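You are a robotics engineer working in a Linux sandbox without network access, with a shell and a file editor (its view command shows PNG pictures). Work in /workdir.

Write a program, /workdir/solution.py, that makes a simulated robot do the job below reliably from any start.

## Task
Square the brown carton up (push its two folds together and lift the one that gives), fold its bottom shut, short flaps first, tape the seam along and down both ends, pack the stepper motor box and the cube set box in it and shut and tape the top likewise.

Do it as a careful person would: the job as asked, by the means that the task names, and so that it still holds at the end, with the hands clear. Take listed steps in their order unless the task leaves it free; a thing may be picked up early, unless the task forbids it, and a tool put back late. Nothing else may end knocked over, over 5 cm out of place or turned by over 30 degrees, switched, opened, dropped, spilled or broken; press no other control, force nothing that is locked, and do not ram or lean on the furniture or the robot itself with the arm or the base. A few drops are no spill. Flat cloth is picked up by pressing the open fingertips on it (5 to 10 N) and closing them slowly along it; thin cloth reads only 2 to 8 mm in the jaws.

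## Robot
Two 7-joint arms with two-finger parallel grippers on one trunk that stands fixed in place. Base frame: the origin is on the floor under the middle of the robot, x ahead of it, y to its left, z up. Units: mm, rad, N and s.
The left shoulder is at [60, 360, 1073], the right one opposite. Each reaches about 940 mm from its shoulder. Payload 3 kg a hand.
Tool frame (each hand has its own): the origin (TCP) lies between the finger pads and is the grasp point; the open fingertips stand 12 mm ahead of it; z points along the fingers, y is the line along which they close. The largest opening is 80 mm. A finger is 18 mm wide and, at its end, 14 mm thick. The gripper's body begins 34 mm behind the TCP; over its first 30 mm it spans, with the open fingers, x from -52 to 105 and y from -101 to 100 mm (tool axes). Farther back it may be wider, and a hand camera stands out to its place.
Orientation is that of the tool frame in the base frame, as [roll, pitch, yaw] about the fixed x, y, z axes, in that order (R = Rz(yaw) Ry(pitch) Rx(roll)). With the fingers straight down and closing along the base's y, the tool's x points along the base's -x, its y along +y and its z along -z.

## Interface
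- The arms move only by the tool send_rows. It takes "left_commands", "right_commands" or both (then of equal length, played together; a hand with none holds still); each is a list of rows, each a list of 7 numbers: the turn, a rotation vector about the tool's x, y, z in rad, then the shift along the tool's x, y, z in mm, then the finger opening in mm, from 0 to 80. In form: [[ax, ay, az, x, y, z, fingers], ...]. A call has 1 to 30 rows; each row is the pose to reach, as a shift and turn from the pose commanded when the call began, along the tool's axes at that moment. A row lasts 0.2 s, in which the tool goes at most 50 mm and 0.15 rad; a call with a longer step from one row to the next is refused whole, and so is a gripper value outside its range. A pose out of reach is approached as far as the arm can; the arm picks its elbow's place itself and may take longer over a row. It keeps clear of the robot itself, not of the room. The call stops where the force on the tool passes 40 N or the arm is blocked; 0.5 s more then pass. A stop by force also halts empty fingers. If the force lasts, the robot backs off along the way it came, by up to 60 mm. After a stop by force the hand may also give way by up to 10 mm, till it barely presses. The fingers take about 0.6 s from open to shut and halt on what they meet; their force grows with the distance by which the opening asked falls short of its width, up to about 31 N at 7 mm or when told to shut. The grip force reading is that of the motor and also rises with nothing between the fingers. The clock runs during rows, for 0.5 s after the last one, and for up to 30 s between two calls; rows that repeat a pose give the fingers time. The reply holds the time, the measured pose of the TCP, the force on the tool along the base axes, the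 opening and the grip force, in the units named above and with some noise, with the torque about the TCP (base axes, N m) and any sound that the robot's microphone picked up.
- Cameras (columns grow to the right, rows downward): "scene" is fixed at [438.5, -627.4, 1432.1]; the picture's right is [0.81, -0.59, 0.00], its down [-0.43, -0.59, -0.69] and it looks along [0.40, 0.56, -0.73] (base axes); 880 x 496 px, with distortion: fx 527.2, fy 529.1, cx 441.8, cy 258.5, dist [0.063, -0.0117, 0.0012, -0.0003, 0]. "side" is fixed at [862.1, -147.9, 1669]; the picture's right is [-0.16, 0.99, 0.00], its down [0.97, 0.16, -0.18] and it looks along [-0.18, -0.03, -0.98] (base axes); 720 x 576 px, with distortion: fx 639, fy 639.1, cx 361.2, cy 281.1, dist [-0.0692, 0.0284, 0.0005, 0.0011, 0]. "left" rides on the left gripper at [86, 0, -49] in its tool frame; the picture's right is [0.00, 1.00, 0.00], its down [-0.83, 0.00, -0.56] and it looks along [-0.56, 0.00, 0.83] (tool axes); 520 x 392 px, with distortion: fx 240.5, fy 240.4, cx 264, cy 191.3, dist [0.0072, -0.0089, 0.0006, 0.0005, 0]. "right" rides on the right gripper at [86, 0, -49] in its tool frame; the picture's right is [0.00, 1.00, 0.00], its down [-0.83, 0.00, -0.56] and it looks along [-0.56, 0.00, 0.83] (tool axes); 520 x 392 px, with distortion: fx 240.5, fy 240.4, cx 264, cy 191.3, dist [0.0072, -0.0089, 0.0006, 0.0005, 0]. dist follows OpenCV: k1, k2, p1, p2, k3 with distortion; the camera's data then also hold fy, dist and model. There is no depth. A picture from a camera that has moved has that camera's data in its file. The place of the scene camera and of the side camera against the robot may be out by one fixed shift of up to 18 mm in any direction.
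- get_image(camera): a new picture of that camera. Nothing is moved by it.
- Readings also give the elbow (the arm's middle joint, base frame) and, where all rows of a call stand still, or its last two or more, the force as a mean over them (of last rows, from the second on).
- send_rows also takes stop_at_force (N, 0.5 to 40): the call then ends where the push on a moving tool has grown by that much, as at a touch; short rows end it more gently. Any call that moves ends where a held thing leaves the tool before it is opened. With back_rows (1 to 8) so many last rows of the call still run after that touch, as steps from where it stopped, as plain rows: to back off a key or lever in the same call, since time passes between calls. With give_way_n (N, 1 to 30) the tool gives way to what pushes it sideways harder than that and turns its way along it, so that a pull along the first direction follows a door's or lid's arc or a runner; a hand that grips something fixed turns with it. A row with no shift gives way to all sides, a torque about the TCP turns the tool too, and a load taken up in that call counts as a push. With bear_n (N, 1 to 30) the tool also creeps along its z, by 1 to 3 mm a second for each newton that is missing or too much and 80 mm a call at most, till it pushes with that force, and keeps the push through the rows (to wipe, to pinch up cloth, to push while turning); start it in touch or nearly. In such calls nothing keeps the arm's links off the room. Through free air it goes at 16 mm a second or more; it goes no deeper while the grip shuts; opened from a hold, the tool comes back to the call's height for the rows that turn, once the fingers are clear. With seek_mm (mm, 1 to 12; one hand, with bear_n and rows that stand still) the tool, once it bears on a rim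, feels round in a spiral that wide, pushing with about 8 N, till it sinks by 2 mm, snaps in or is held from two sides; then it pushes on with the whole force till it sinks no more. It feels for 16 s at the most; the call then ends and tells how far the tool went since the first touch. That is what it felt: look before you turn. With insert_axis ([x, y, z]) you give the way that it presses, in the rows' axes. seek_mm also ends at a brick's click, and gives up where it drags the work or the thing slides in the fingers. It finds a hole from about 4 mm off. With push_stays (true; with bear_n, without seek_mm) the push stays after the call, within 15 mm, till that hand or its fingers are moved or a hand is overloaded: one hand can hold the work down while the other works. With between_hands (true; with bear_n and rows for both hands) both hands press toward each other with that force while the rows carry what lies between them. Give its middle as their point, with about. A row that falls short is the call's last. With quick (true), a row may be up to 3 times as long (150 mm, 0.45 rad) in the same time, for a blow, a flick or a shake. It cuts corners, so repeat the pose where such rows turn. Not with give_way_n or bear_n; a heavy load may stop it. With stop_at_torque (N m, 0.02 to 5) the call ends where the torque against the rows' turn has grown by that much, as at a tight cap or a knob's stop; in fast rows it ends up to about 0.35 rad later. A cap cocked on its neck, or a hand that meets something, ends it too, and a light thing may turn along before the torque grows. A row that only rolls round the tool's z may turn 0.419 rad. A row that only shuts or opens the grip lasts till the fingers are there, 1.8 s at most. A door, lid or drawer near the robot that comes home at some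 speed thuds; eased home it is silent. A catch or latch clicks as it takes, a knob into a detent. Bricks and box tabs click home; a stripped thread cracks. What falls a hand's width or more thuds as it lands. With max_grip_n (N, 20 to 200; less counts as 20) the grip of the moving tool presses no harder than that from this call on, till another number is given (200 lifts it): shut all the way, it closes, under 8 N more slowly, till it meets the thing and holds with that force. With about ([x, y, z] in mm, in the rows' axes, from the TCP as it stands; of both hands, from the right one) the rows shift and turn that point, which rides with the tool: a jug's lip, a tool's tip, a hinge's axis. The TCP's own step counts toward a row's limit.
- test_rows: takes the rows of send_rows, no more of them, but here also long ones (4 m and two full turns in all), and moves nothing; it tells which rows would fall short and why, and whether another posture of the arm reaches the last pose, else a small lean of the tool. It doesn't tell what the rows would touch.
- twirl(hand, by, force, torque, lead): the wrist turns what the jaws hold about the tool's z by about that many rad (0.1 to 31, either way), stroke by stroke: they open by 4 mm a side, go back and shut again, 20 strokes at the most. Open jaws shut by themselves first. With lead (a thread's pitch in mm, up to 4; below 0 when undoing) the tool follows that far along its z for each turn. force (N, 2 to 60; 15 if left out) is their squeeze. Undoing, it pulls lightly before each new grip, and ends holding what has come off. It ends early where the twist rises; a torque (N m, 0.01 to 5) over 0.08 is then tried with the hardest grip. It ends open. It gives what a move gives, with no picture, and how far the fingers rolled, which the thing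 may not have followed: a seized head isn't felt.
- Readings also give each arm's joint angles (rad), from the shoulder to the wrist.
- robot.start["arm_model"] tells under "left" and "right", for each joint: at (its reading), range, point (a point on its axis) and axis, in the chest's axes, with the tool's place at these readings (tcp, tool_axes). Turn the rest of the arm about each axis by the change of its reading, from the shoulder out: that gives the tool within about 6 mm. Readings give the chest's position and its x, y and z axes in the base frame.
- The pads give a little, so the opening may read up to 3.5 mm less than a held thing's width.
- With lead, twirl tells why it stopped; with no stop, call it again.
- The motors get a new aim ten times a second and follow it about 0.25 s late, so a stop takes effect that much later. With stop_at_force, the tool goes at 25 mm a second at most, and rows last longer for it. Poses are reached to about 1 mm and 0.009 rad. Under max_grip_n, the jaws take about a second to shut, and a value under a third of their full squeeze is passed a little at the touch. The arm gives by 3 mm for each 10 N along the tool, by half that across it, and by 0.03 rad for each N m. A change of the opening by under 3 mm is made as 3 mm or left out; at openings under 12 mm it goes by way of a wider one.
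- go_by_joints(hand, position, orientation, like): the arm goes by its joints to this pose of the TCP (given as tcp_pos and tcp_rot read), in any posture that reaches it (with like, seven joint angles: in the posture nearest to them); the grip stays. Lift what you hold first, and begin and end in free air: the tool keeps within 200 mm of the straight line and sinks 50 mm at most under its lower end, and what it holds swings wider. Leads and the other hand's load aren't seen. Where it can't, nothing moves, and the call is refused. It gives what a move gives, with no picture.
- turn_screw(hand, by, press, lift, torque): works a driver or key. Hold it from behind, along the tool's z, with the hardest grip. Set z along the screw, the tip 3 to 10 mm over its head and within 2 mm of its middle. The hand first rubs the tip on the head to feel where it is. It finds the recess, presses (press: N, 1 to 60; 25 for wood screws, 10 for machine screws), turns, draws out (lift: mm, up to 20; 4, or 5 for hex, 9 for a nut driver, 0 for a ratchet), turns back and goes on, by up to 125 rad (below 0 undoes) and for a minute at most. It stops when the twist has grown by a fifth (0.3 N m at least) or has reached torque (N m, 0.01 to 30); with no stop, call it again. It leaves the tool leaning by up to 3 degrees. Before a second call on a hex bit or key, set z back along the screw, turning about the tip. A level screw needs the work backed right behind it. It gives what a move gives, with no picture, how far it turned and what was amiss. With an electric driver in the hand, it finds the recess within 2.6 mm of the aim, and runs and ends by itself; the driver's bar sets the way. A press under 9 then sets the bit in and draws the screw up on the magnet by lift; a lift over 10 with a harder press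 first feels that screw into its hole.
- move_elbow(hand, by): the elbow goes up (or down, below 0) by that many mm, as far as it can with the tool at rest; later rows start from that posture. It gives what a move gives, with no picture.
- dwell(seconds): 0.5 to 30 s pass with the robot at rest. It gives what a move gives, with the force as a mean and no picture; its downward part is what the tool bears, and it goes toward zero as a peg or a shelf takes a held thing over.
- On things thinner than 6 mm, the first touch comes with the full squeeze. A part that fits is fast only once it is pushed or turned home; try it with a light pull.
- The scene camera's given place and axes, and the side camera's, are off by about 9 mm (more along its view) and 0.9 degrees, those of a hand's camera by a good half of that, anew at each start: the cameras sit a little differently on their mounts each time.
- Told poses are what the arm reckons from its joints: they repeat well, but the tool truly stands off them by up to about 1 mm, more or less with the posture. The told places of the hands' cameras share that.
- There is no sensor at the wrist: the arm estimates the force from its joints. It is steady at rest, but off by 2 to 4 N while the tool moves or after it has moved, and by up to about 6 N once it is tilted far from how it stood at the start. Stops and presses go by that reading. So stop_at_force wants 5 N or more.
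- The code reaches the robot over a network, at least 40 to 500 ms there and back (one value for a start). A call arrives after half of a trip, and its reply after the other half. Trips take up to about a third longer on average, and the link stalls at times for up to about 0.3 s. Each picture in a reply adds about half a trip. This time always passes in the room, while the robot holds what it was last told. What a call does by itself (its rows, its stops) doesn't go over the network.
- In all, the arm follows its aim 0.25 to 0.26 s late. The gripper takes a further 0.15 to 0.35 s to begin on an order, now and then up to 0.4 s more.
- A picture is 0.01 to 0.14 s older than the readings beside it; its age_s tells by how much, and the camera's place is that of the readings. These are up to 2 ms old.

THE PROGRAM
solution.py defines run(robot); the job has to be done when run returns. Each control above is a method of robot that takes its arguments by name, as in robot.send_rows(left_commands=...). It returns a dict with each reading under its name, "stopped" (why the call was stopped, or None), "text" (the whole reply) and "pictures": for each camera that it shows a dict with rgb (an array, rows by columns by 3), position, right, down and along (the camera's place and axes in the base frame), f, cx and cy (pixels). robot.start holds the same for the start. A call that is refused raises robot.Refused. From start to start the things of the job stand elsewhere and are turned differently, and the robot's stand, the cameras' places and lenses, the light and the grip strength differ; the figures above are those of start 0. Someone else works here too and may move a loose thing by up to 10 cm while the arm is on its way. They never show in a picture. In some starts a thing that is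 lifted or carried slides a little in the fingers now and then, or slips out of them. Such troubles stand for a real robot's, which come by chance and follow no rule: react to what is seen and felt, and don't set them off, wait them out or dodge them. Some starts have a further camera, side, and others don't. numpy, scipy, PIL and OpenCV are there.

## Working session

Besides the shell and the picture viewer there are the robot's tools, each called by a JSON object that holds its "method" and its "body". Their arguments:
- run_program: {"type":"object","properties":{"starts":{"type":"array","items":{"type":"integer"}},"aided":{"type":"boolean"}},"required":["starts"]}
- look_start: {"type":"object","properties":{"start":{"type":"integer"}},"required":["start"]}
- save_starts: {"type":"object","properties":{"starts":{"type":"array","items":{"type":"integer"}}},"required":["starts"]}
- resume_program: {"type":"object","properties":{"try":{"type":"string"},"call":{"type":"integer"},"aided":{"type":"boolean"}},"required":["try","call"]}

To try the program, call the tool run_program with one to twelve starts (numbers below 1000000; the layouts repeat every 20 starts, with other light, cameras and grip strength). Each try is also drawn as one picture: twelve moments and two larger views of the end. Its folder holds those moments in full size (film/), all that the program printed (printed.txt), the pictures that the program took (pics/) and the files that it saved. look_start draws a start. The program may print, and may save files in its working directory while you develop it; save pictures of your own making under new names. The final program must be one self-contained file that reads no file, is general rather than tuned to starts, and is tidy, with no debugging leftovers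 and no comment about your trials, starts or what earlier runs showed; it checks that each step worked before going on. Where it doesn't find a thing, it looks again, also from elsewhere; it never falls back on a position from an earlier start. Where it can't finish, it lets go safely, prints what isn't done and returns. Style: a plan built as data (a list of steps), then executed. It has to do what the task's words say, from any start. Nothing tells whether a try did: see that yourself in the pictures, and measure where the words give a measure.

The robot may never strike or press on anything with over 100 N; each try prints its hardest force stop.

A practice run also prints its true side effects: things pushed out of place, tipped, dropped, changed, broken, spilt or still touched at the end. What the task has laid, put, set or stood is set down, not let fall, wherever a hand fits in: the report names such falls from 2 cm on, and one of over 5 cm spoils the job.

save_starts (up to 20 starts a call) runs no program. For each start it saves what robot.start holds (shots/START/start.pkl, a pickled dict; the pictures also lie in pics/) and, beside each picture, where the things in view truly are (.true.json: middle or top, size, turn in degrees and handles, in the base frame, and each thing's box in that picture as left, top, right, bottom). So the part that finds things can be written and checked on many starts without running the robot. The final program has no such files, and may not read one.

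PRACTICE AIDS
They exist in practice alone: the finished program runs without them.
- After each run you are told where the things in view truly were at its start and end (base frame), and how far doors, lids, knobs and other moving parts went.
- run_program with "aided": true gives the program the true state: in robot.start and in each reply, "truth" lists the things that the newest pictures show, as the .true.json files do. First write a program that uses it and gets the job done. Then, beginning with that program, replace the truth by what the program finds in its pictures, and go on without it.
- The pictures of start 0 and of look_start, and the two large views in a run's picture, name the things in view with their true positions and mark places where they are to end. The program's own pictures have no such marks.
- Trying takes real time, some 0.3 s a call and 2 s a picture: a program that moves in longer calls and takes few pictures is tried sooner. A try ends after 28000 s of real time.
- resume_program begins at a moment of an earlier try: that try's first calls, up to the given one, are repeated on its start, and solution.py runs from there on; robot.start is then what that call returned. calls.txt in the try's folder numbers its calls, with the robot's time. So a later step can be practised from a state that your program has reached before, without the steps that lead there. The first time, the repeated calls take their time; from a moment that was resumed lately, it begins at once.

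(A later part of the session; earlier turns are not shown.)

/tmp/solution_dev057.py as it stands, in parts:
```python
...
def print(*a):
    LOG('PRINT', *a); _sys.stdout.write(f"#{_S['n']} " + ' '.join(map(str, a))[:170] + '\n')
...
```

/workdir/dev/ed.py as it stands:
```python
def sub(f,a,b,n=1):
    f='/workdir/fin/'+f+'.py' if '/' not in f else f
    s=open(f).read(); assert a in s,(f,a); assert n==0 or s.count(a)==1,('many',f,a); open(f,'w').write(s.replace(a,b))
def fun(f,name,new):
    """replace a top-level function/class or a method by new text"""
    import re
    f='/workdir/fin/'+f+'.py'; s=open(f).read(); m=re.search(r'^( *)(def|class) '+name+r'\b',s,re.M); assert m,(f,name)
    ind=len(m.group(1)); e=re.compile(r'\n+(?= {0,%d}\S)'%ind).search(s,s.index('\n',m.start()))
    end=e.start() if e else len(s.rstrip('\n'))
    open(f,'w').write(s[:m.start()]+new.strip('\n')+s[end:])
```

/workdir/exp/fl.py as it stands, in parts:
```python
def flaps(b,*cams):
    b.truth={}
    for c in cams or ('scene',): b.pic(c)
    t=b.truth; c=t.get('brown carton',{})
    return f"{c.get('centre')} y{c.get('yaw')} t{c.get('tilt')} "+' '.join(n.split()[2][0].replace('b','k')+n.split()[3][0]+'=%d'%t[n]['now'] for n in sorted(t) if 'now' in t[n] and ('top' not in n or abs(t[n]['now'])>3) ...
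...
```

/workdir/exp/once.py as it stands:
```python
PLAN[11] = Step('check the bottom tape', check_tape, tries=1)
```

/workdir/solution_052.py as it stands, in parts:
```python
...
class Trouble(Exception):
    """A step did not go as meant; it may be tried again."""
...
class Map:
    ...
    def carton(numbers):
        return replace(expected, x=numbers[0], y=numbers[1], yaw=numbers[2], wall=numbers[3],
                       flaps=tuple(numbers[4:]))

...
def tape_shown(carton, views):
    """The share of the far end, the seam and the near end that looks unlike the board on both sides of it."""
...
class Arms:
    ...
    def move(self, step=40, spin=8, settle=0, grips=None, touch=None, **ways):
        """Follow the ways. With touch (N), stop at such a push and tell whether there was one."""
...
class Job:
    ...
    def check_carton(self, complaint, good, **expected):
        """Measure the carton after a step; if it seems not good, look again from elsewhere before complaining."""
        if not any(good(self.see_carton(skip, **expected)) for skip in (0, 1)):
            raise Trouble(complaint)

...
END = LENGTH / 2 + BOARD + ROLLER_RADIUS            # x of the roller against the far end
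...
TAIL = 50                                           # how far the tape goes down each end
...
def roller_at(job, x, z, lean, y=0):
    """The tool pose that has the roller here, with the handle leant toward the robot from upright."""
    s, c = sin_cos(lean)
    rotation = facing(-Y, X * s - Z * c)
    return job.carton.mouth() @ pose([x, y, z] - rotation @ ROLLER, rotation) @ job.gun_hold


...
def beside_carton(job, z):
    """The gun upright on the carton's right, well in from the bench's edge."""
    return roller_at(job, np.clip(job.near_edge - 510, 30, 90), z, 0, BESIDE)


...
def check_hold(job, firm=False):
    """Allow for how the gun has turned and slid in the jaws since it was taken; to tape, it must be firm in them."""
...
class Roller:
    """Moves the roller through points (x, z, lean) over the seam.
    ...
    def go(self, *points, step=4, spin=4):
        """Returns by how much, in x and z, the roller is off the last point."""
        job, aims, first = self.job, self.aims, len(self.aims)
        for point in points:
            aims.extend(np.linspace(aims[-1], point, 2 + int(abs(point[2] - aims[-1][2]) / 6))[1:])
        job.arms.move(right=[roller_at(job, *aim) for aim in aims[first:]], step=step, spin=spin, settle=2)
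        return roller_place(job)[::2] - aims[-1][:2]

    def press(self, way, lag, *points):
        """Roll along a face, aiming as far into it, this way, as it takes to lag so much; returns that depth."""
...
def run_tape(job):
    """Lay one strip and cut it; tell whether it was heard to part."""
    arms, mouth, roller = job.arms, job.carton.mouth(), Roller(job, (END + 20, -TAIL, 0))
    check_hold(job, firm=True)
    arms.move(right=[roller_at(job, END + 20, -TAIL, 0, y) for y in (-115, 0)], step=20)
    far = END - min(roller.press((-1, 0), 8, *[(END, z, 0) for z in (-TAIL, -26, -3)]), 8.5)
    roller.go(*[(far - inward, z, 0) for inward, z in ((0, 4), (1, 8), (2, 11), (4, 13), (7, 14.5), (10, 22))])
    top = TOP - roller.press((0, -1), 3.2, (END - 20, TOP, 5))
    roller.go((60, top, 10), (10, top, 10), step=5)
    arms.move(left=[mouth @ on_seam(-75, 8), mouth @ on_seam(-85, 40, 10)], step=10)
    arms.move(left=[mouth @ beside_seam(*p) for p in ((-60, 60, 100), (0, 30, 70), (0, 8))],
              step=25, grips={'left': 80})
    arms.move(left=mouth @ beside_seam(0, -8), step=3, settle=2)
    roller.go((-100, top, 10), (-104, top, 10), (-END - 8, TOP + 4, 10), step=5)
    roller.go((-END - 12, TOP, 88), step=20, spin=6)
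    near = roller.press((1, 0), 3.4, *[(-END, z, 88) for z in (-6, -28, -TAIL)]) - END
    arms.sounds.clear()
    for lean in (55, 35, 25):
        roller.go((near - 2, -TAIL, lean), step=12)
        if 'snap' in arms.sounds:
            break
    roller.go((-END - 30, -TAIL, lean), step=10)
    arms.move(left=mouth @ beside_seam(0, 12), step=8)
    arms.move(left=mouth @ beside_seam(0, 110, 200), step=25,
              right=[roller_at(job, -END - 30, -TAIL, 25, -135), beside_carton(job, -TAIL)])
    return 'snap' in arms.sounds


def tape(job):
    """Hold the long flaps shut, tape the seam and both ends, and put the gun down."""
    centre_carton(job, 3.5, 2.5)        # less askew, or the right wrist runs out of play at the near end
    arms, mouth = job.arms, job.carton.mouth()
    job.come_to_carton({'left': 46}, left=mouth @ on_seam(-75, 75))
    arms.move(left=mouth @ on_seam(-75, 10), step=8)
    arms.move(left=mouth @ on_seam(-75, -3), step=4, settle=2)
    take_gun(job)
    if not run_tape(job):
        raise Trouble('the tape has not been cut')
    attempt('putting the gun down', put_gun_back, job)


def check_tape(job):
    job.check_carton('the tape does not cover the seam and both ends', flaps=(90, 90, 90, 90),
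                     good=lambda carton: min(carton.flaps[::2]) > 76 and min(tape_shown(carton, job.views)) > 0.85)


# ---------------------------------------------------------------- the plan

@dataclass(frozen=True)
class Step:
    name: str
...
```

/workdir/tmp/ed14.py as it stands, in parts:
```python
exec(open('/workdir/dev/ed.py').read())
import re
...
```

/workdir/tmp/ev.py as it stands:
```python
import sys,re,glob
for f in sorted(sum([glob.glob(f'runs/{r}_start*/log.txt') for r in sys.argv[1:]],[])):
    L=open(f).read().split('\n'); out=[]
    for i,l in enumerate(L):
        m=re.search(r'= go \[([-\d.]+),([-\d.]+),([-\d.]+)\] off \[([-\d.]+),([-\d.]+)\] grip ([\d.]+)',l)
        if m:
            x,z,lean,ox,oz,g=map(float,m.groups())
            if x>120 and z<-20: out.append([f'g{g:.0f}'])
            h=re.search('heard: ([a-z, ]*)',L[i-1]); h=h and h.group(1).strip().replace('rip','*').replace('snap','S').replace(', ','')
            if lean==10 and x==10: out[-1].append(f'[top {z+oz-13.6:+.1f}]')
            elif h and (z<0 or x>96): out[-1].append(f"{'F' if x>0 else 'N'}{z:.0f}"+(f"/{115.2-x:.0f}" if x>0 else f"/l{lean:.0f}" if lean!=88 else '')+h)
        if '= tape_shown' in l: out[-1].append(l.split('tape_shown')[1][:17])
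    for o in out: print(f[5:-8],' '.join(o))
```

```bash
cd /workdir; cat tmp/t1.py; grep -n "tape_shown" runs/064_start{65,56,40}/log.txt | cut -c1-150; grep -n "def tape_shown" -A32 fin/*.py | cut -d- -f3- | cut -c1-130
```

```text
exec(open('/workdir/dev/off.py').read())
def wall(v,c,sgn):
    m=c.mouth(); ys=np.arange(-70,70,.66); zs=np.arange(10,-100,-.66)
    P=np.stack(np.broadcast_arrays(np.full((len(zs),1),103.3*sgn),ys[None],zs[:,None]),-1)
    px=v.project(carry(m,P)); im=cv2.remap(v.rgb,px[...,0].astype('f4'),px[...,1].astype('f4'),cv2.INTER_CUBIC)
    im=np.clip((im.astype(float)-im.mean())*2.2+128,0,255).astype('u1')
    for z in range(0,-100,-20): cv2.line(im,(0,int((10-z)*1.5)),(12,int((10-z)*1.5)),(255,255,0),1)
    return im
ims=[]
for a in sys.argv[1:]:
    s,n=a.split(':'); n=int(n); r=Run(s)
    k,e=[(k,e) for m,k,e in r.log['finds'] if m==n][0]; e=Carton(*[tuple(x) if isinstance(x,list) else x for x in e]); vs=[r.view(i) for i in range(n-k+1,n+1)]
    c=find_carton(vs,e); im=np.hstack([wall(vs[-1],c,1),wall(vs[0],c,-1)]); cv2.putText(im,a[9:]+' %.1f %.1f %.1f'%tuple(tape_shown(c,vs)),(20,160),0,.5,(0,0,255)); ims.append(im)
grid('/workdir/tmp/m.png',ims,4)
runs/064_start65/log.txt:322:#264 = tape_shown (1.00 1.00 1.00) 0.0s
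runs/064_start65/log.txt:606:#496 = tape_shown (1.00 1.00 1.00) 0.0s
runs/064_start56/log.txt:330:#273 = tape_shown (0.80 1.00 1.00) 0.0s
runs/064_start56/log.txt:335:#277 = tape_shown (0.80 1.00 1.00) 0.0s
runs/064_start56/log.txt:463:#363 = tape_shown (0.80 1.00 1.00) 0.0s
runs/064_start56/log.txt:468:#367 = tape_shown (0.70 1.00 1.00) 0.0s
runs/064_start56/log.txt:594:#452 = tape_shown (0.80 1.00 1.00) 0.0s
runs/064_start56/log.txt:599:#456 = tape_shown (0.70 1.00 1.00) 0.0s
runs/064_start56/log.txt:727:#542 = tape_shown (0.70 1.00 1.00) 0.0s
runs/064_start56/log.txt:732:#546 = tape_shown (0.70 1.00 1.00) 0.0s
runs/064_start40/log.txt:315:#261 = tape_shown (1.00 1.00 1.00) 0.0s
runs/064_start40/log.txt:595:#491 = tape_shown (1.00 1.00 1.00) 0.0s
fin/c_vision.py:311:def tape_shown(carton, views):
    """The share of the far end, the seam and the near end that looks unlike the board on both sides of it."""
    mouth, shares = carton.mouth(), []
    down, along = range(-46, -7, 4), range(-94, 95, 4)
    for xs, zs, out in (([103], down, X), (along, [2], Z), ([-103], down, -X)):
        view = max(views, key=lambda v: unit(v.told[:3, 3] - mouth[:3, 3]) @ mouth[:3, :3] @ out)

        def colour(ys):
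            pixels = view.project(np.array([carry(mouth, block(xs, [y], zs)) for y in ys]))
            return np.median(np.dstack([sample(view.tint, pixels), 0.4 * sample(view.light, pixels)]), axis=0)

        board = (colour((-48, -44, -40)) + colour((40, 44, 48))) / 2
        shares.append(np.mean(np.linalg.norm(colour((-16, -12, -8, 8, 12, 16)) - board, axis=1) > 0.05))
    return shares


def refit_box(name, box, views, reaches=(14, 8, 4, 3)):
    """The box fitted from about where it is, and how well it then agrees with the views."""
    def shape(numbers):
        return Box(box.level, *numbers, box.size).parts()

    place, fit = align(shape, (box.x, box.y, box.yaw), (40, 40, 60), views, BOX_COLOUR[name], reaches)
    return Box(box.level, *place, box.size), (fit + overlap(shape(place), views, BOX_COLOUR[name])) / 2


def find_box(name, views, level, where):
    """The box, on whichever face it rests, at a place for which where(x, y) holds; or None."""
    colour, (a, b, c) = BOX_COLOUR[name], BOX_SIZE[name]
    best, score = None, 0.55
    image = Map.mean(views, colour, level + c * 0.6) * where(Map.xs[:, None], Map.ys[None])
    for x, y, _ in Map.places(image, [CORNERS * 28], [0], 3):
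        near = [v for v in views if overlap([CORNERS * 15 + [x, y, level + 20]], [v], colour) > 0.05]
        for size, yaw in itertools.product({(a, b, c), (a, c, b), (b, c, a)} if near else (), (0, 45, 90, 135)):
```

```bash
cd /workdir; python tmp/t1.py 064_start65:264 064_start65:496 064_start56:273 064_start56:542 064_start40:261 064_start40:491
```

```text
(no output)
```

View /workdir/tmp/m.png

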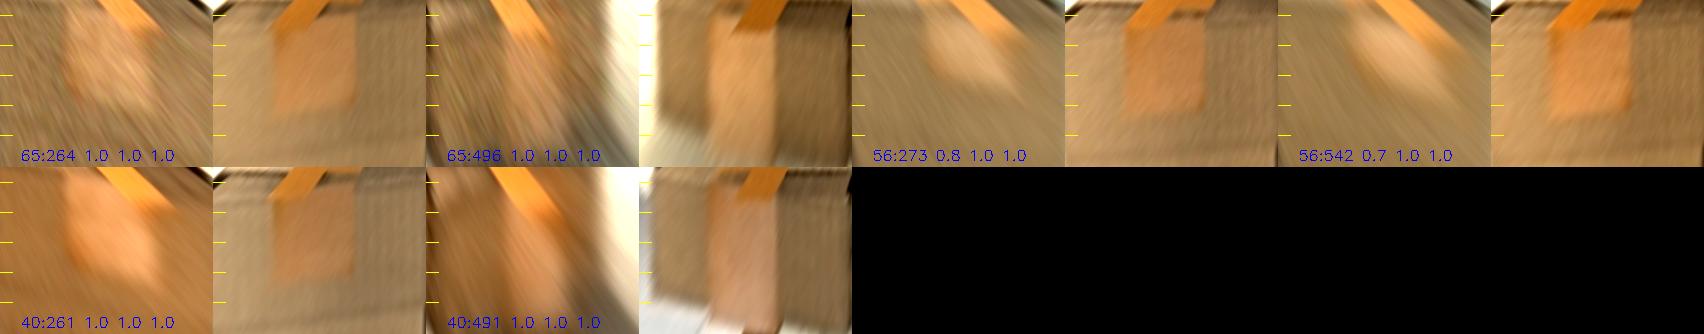

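```bash
cd /workdir; grep -n "GUN_GRIP =\|^ROLLER =\|def facing" -A4 fin/*.py | cut -c1-170
```

```text
fin/a_head.py:74:def facing(z, x):
fin/a_head.py-75-    """Axes with this z, and with their x as near to the given one as may be."""
fin/a_head.py-76-    z = unit(z)
fin/a_head.py-77-    y = unit(np.cross(z, x))
fin/a_head.py-78-    return np.column_stack([np.cross(y, z), y, z])
--
fin/b_models.py:9:ROLLER = np.array([141.5, -50.5, 0.0])      # in the gun's frame, whose x runs from handle to nose
fin/b_models.py-10-ROLL = np.array([35.0, 7.5, 0.0])           # the middle of the roll of tape
fin/b_models.py-11-HANDLE_WIDTH, HANDLE_HALF_HEIGHT = 20.5, 12.5
fin/b_models.py-12-GUN_HEIGHT = 29.0                           # of that frame over the bench
fin/b_models.py-13-CORNERS = np.array(list(itertools.product((-1.0, 1.0), repeat=3)))
--
fin/i_gun.py:3:GUN_GRIP = pose([-46, -17, 0], leaning(-X, 10))     # in the gun's frame
fin/i_gun.py-4-
fin/i_gun.py-5-
fin/i_gun.py-6-def gun_gap(a, b, part=GUN_BODY[2]):
fin/i_gun.py-7-    return np.linalg.norm(carry(a, part) - carry(b, part), axis=1).max()
```

```bash
cd /workdir; python tmp/ev.py 062 063 2>&1 | cut -c1-220; diff fin_v7/j_tape.py fin/j_tape.py
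```

```text
062_start70 g22 F-40/17* F-31/17* F-3/17* [top +2.6] N-6* N-28* N-50* N-50/l35S  (1.00 1.00 1.00)
063_start45 g23 F-40/19* F-31/19* F-3/19* [top +2.3] N-6* N-28* N-50* N-50/l35S  (1.00 1.00 1.00)
063_start45 g23 F-50/12* F-40/19S* F-31/19* F-3/19* [top +2.9] N-6* N-28* N-50*S* N-50/l55* N-50/l35S  (1.00 1.00 1.00)
063_start50 g24 F-40/17* F-31/17* F-3/17* [top +2.2] N-6* N-28* N-50* N-50/l35S  (1.00 1.00 1.00)
063_start50 g24 F-50/8* F-40/18S* F-31/18* F-3/18* [top +2.3] N-6* N-28* N-50*S* N-50/l55* N-50/l35S  (1.00 1.00 1.00)
063_start51 g31 F-40/9* F-31/10* F-3/10* [top +0.0] N-6* N-28* N-50* N-50/l35S  (1.00 1.00 1.00)
063_start51 g31 F-50/8* F-40/8S* F-31/9* F-3/10* [top +0.2] N-6* N-28* N-50*S* N-50/l55** N-50/l35S  (1.00 1.00 1.00)
063_start65 g22 F-40/18* F-31/18* F-3/18* [top +1.1] N-6* N-28* N-50* N-50/l35S  (1.00 1.00 1.00)
063_start65 g22 F-50/8* F-50/20* F-31/20S* [top +3.1] N-6* N-28* N-50*S* N-50/l55* N-50/l35S  (1.00 1.00 1.00)
063_start69 g36 F-40/8* F-31/9* F-3/10* [top -0.4] N-6* N-28* N-50* N-50/l35S  (1.00 1.00 1.00)
063_start69 g36 F-50/7* F-40/7S* F-31/8* F-3/8* [top -0.1] N-6* N-28* N-50*S* N-50/l55* N-50/l35*S  (1.00 1.00 1.00)
063_start70 g22 F-40/17* F-31/17* F-3/17* F22/18* [top +3.3] N-6* N-28* N-50* N-50/l35S  (1.00 1.00 1.00)
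063_start70 g22 F-50/10* F-50/16* F-40/18*S* F-31/18* F-3/18* [top +3.5]
063_start70 g22 F-50/9* F-40/18S* F-31/18* F-3/18* [top +2.9] N-6* N-28* N-50*S* N-50/l55* N-50/l35S  (1.00 1.00 1.00)
7c7
< TAIL = 50                                           # how far the tape goes down each end
---
> TAIL = 38                                           # how far the roller goes down each end: short of its middle
126c126
<     far = END - min(roller.press((-1, 0), 8, *[(END, z, 0) for z in (-TAIL, -40, -31, -18, -3)]), 8.5)
---
>     far = END - min(roller.press((-1, 0), 8, *[(END, z, 0) for z in (-TAIL, -20, -3)]), 8.5)
136c136
<     near = roller.press((1, 0), 3.4, *[(-END, z, 88) for z in (-6, -28, -TAIL)]) - END
---
>     near = roller.press((1, 0), 3.4, *[(-END, z, 88) for z in (-6, -22, -TAIL)]) - END
139c139
<         roller.go((near - 2, -TAIL, lean), step=12)
---
>         roller.go((near - 2, 2 - TAIL, lean), step=12)
```

```bash
cd /workdir; cat fin/k_plan.py; grep -n "def check_carton" -A22 fin/e_job.py; grep -n "class Job" -A32 fin/e_job.py; python tmp/ev.py 054 055 056 057 058 059 060 2>/dev/null | grep -o "top [-+0-9.]*" | awk '{print $2}' | sort -n | tr '\n' ' '
```

```text
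# ---------------------------------------------------------------- the plan

@dataclass(frozen=True)
class Step:
    name: str
    act: callable
    args: tuple = ()
    tries: int = 4
    back: int = 0       # how many of the steps before it are repeated if it goes wrong


PLAN = [
    Step('find the things', survey),
    Step('move the boxes out of the way', stow_boxes, tries=6),
    Step('slide the flat carton into reach', slide_flat_carton),
    Step('square the carton', square, back=1),
    Step('stand it bottom up', stand),
    Step('spread the long bottom flaps', spread_long_flaps),
    Step('fold the short bottom flaps', fold_short_flaps, (True,)),
    Step('fold the long bottom flaps', fold_long_flaps, (False,)),
    Step('ready the gun for the bottom', ready_gun, tries=6),
    Step('tape the bottom', tape, tries=6, back=1),
    Step('leave the gun in its place', return_gun, tries=6),
    Step('check the bottom tape', check_tape, back=3),
    Step('turn the carton over', turn_over),
    Step('spread the long top flaps', spread_long_flaps),
    Step('pack the stepper motor box', pack, (STEPPER, -1), tries=6),
    Step('pack the cube set box', pack, (CUBE, 1), tries=6),
    Step('fold the short top flaps', fold_short_flaps, (False,)),
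    Step('fold the long top flaps', fold_long_flaps, (True,)),
    Step('ready the gun for the top', ready_gun, tries=6),
    Step('tape the top', tape, tries=6, back=1),
    Step('leave the gun in its place again', return_gun, tries=6),
    Step('check the top tape', check_tape, back=3),
]


def let_go(job, hands):
    if min(map(job.arms.opening, hands)) < 78:
        job.arms.jaws(**{hand: min(job.arms.opening(hand) + 20, 80) for hand in hands})
    job.rest(*hands)


def withdraw(job):
    """Put the gun back if it is in hand, let go, and take the hands up and away: together, or else one by one."""
    arms = job.arms
    for _ in range(3):
        if job.gun_hold is not None and arms.opening('right') > 15:
            attempt('taking the gun away', take_gun_away, job)
    if job.gun_hold is not None:
        job.gun, job.gun_hold = arms.at('right') @ np.linalg.inv(job.gun_hold), None
    for hands in (HANDS, ['right'], ['left'], ['right']):
        if attempt('letting go', let_go, job, hands) and all(np.allclose(arms.aim[h], REST[h]) for h in HANDS):
            break
    for hand in HANDS:
        if arms.aim[hand][2, 3] > job.headroom() - 60:
            arms.ease(hand, REST[hand])


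def carry_out(job, step, again):
    """Do a step; if it is done again, the carton may have shifted."""
    if again and job.carton:
        job.see_carton()
    step.act(job, *step.args)


def run(robot):
    job, index, failures, done = Job(robot), 0, Counter(), True
    while index < len(PLAN):
        step = PLAN[index]
        done = attempt(step.name, carry_out, job, step, not done)
        withdraw(job)
        failures[step] += not done
        if failures[step] == step.tries:
            print('Not done: ' + '; '.join(left.name for left in PLAN[index:]) + '.')
            return
        index += 1 if done else -step.back
    print('The carton is packed, shut and taped.')
111:    def check_carton(self, complaint, good, **expected):
112-        """Measure the carton after a step; if it seems not good, look again from elsewhere before complaining."""
113-        if not any(good(self.see_carton(skip, **expected)) for skip in (0, 1)):
114-            raise Trouble(complaint)
115-
116-    def see_box(self, name):
117-        old = self.boxes[name]
118-        looks = self.close_looks('left' if old.y > -30 else 'right', old.x, old.y) + WIDE_LOOKS
119-        self.boxes[name] = self.seek(name, lambda views: find_box(name, views, self.bench, self.on_bench), looks)
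120-        return self.boxes[name]
121-
122-    def see_gun(self):
123-        """Find the gun, from the side where the carton does not hide it; if it has moved, look again.
124-
125-        One that was lost in the air may stand up anywhere, so the first looks for it are from high up."""
126-        def find(views):
127-            return find_gun(views, self.bench, 0.72 if len(views) < 3 else 0.5)
128-
129-        wide = [{'right': poses['right']} for poses in WIDE_LOOKS]
130-        for _ in range(3):
131-            x, y, _ = carry(self.gun, -40 * X)
132-            close = self.close_looks('right', x, y)
133-            in_air = gun_bottom(self.gun) > self.bench + 15
14:class Job:
15-    """The robot, and what is known of the bench and the things on it."""
16-
17-    def __init__(self, robot):
18-        self.arms = Arms(robot)
19-        self.cameras = {hand: Camera() for hand in HANDS}
20-        self.bench, self.near_edge, self.left_end = 750.0, None, None
21-        self.carton, self.gun, self.boxes, self.views = None, None, {}, []
22-        self.carton_maybe = []          # other ways in which it may lie, should it fall
23-        self.gun_home = None            # where the gun lay before it was touched
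24-        self.gun_hold = None            # the tool's pose in the gun's frame, while taping
25-        self.handle_taken = None        # how its handle looked in the jaws at first
26-
27-    def station(self):
28-        """(x, y, yaw) at which both hands can work on the standing carton."""
29-        return max(685, self.near_edge + 90), -70, -14
30-
31-    def on_bench(self, x, y):
32-        return (np.abs(x - self.near_edge - 270) < 280) & (np.abs(self.left_end - 440 - y) < 450)
33-
34-    def bench_block(self):
35-        return block((self.near_edge, 1400), (-900, 900), (0, self.bench))
36-
37-    def headroom(self):
38-        tops = [highest(carton.parts()) + 20 for carton in [self.carton] + self.carton_maybe if carton]
39-        return max(tops + [self.bench + (110 if self.gun is None or lies_flat(self.gun) else 240)])
40-
41-    def high(self, T, hang=0):
42-        """This pose, raised till the hand, and what hangs that far under it, clears everything."""
43-        low = min(lowest(placed(T, hand_shape(80))), T[2, 3] - hang)
44-        return moved(T, Z * max(self.headroom() - low, 0))
45-
46-    def over(self, hand, goal, hang=0):
-1.5 -1.2 -0.6 -0.2 -0.1 -0.1 +0.0 +0.0 +0.6 +0.7 +0.7 +0.9 +1.0 +1.3 +1.6 +1.6 +1.7 +1.7 +2.0 +2.0 +2.4 +2.5 +2.6 +2.6 +2.7 +2.7 +3.0 +3.2 
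```

```bash
cd /workdir; cat > tmp/e_ctx15.py <<'EOF'
exec(open('/workdir/dev/ed.py').read())
sub('j_tape', '''TAIL = 38                                           # how far the roller goes down each end: short of its middle
''', '''UP_FAR_END = (-42, -28, -3)                         # z at which it is pressed on the ends, all above their middle
DOWN_NEAR_END = (-6, -22, -40)
''')
sub('j_tape', '''    arms, mouth, roller = job.arms, job.carton.mouth(), Roller(job, (END + 20, -TAIL, 0))
    check_hold(job, firm=True)
    arms.move(right=[roller_at(job, END + 20, -TAIL, 0, y) for y in (-115, 0)], step=20)
    far = END - min(roller.press((-1, 0), 8, *[(END, z, 0) for z in (-TAIL, -20, -3)]), 8.5)
''', '''    start, finish = (END + 20, UP_FAR_END[0], 0), DOWN_NEAR_END[-1]
    arms, mouth, roller = job.arms, job.carton.mouth(), Roller(job, start)
    check_hold(job, firm=True)
    arms.move(right=[roller_at(job, *start, y) for y in (-115, 0)], step=20)
    far = END - min(roller.press((-1, 0), 8, *[(END, z, 0) for z in UP_FAR_END]), 8.5)
''')
sub('j_tape', '''for z in (-6, -22, -TAIL)]) - END''', '''for z in DOWN_NEAR_END]) - END''')
sub('j_tape', '''(near - 2, 2 - TAIL, lean)''', '''(near - 2, finish + 2, lean)''')
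sub('j_tape', '''roller.go((-END - 30, -TAIL, lean), step=10)''', '''roller.go((-END - 30, finish, lean), step=10)''')
sub('j_tape', '''[roller_at(job, -END - 30, -TAIL, 25, -135), beside_carton(job, -TAIL)])''', '''[roller_at(job, -END - 30, finish, 25, -135), beside_carton(job, finish)])''')
sub('j_tape', '''        raise Trouble('the tape has not been cut')
''', '''        raise Trouble('the tape has not been cut')
    job.strips += 1
''')
sub('j_tape', '''def check_tape(job):
    job.check_carton('the tape does not cover the seam and both ends', flaps=(90, 90, 90, 90),
                     good=lambda carton: min(carton.flaps[::2]) > 76 and min(tape_shown(carton, job.views)) > 0.85)
''', '''def check_tape(job):
    """The tape is to reach 45 mm down each end; where a third strip gets no farther, 35 mm will do."""
    def good(carton):
        far, seam, near = tape_shown(carton, job.views)
        return min(carton.flaps[::2]) > 76 and seam > 0.85 and min(far, near) > (0.85 if job.strips < 3 else 0.65)

    job.check_carton('the tape does not cover the seam and both ends', good, flaps=(90, 90, 90, 90))
    job.strips = 0
''')
sub('e_job', '''        self.handle_taken = None        # how its handle looked in the jaws at first
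''', '''        self.handle_taken = None        # how its handle looked in the jaws at first
        self.strips = 0                 # how many have been laid on the seam that is up
''')
EOF
python tmp/e_ctx15.py; grep -n "TAIL" fin/*.py dev/*.py b.py exp/once.py | head; python b.py; cat b.py | head -50
```

```text
dev/inject.py:14:    way = gun_way(job) + [roller_at(job, END + 20, -TAIL, 0, -115)]
dev/inject2.py:10:    way = gun_way(job) + [roller_at(job, END + 20, -TAIL, 0, -115)]
"""build solution.py: b.py final | b.py [last=N] [resume=runs/X:step] [extra=file]"""
import sys,glob,json
o=dict(a.split('=') for a in sys.argv[1:] if '=' in a)
s=''.join(open(f).read() for f in sorted(glob.glob('/workdir/fin/*.py')))
if 'final' not in sys.argv:
    R=None
    if 'resume' in o:
        d,k=o['resume'].split(':'); R=[x for x in json.load(open(d+'/log.json'))['states'] if x['step']==int(k)][0]; print('resume at call',R['n'])
    if 'extra' in o: s+='\n'+open(o['extra']).read()
    s+=f"\nRESUME = {R!r}\nLAST = {o.get('last',99)}\n"+open('/workdir/dev/wrap.py').read()
open(o.get('out','/workdir/solution.py'),'w').write(s)
```

```bash
cd /workdir; python b.py final out=tmp/f.py; python -c "
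import ast,sys
s=open('tmp/f.py').read(); ast.parse(s); print(len(s.split('\n')), max(map(len,s.split('\n'))))
exec(s)
"; python -m pyflakes tmp/f.py 2>&1 | head; python -c "import solution"
```

```text
1816 119
python3.13: No module named pyflakes
```

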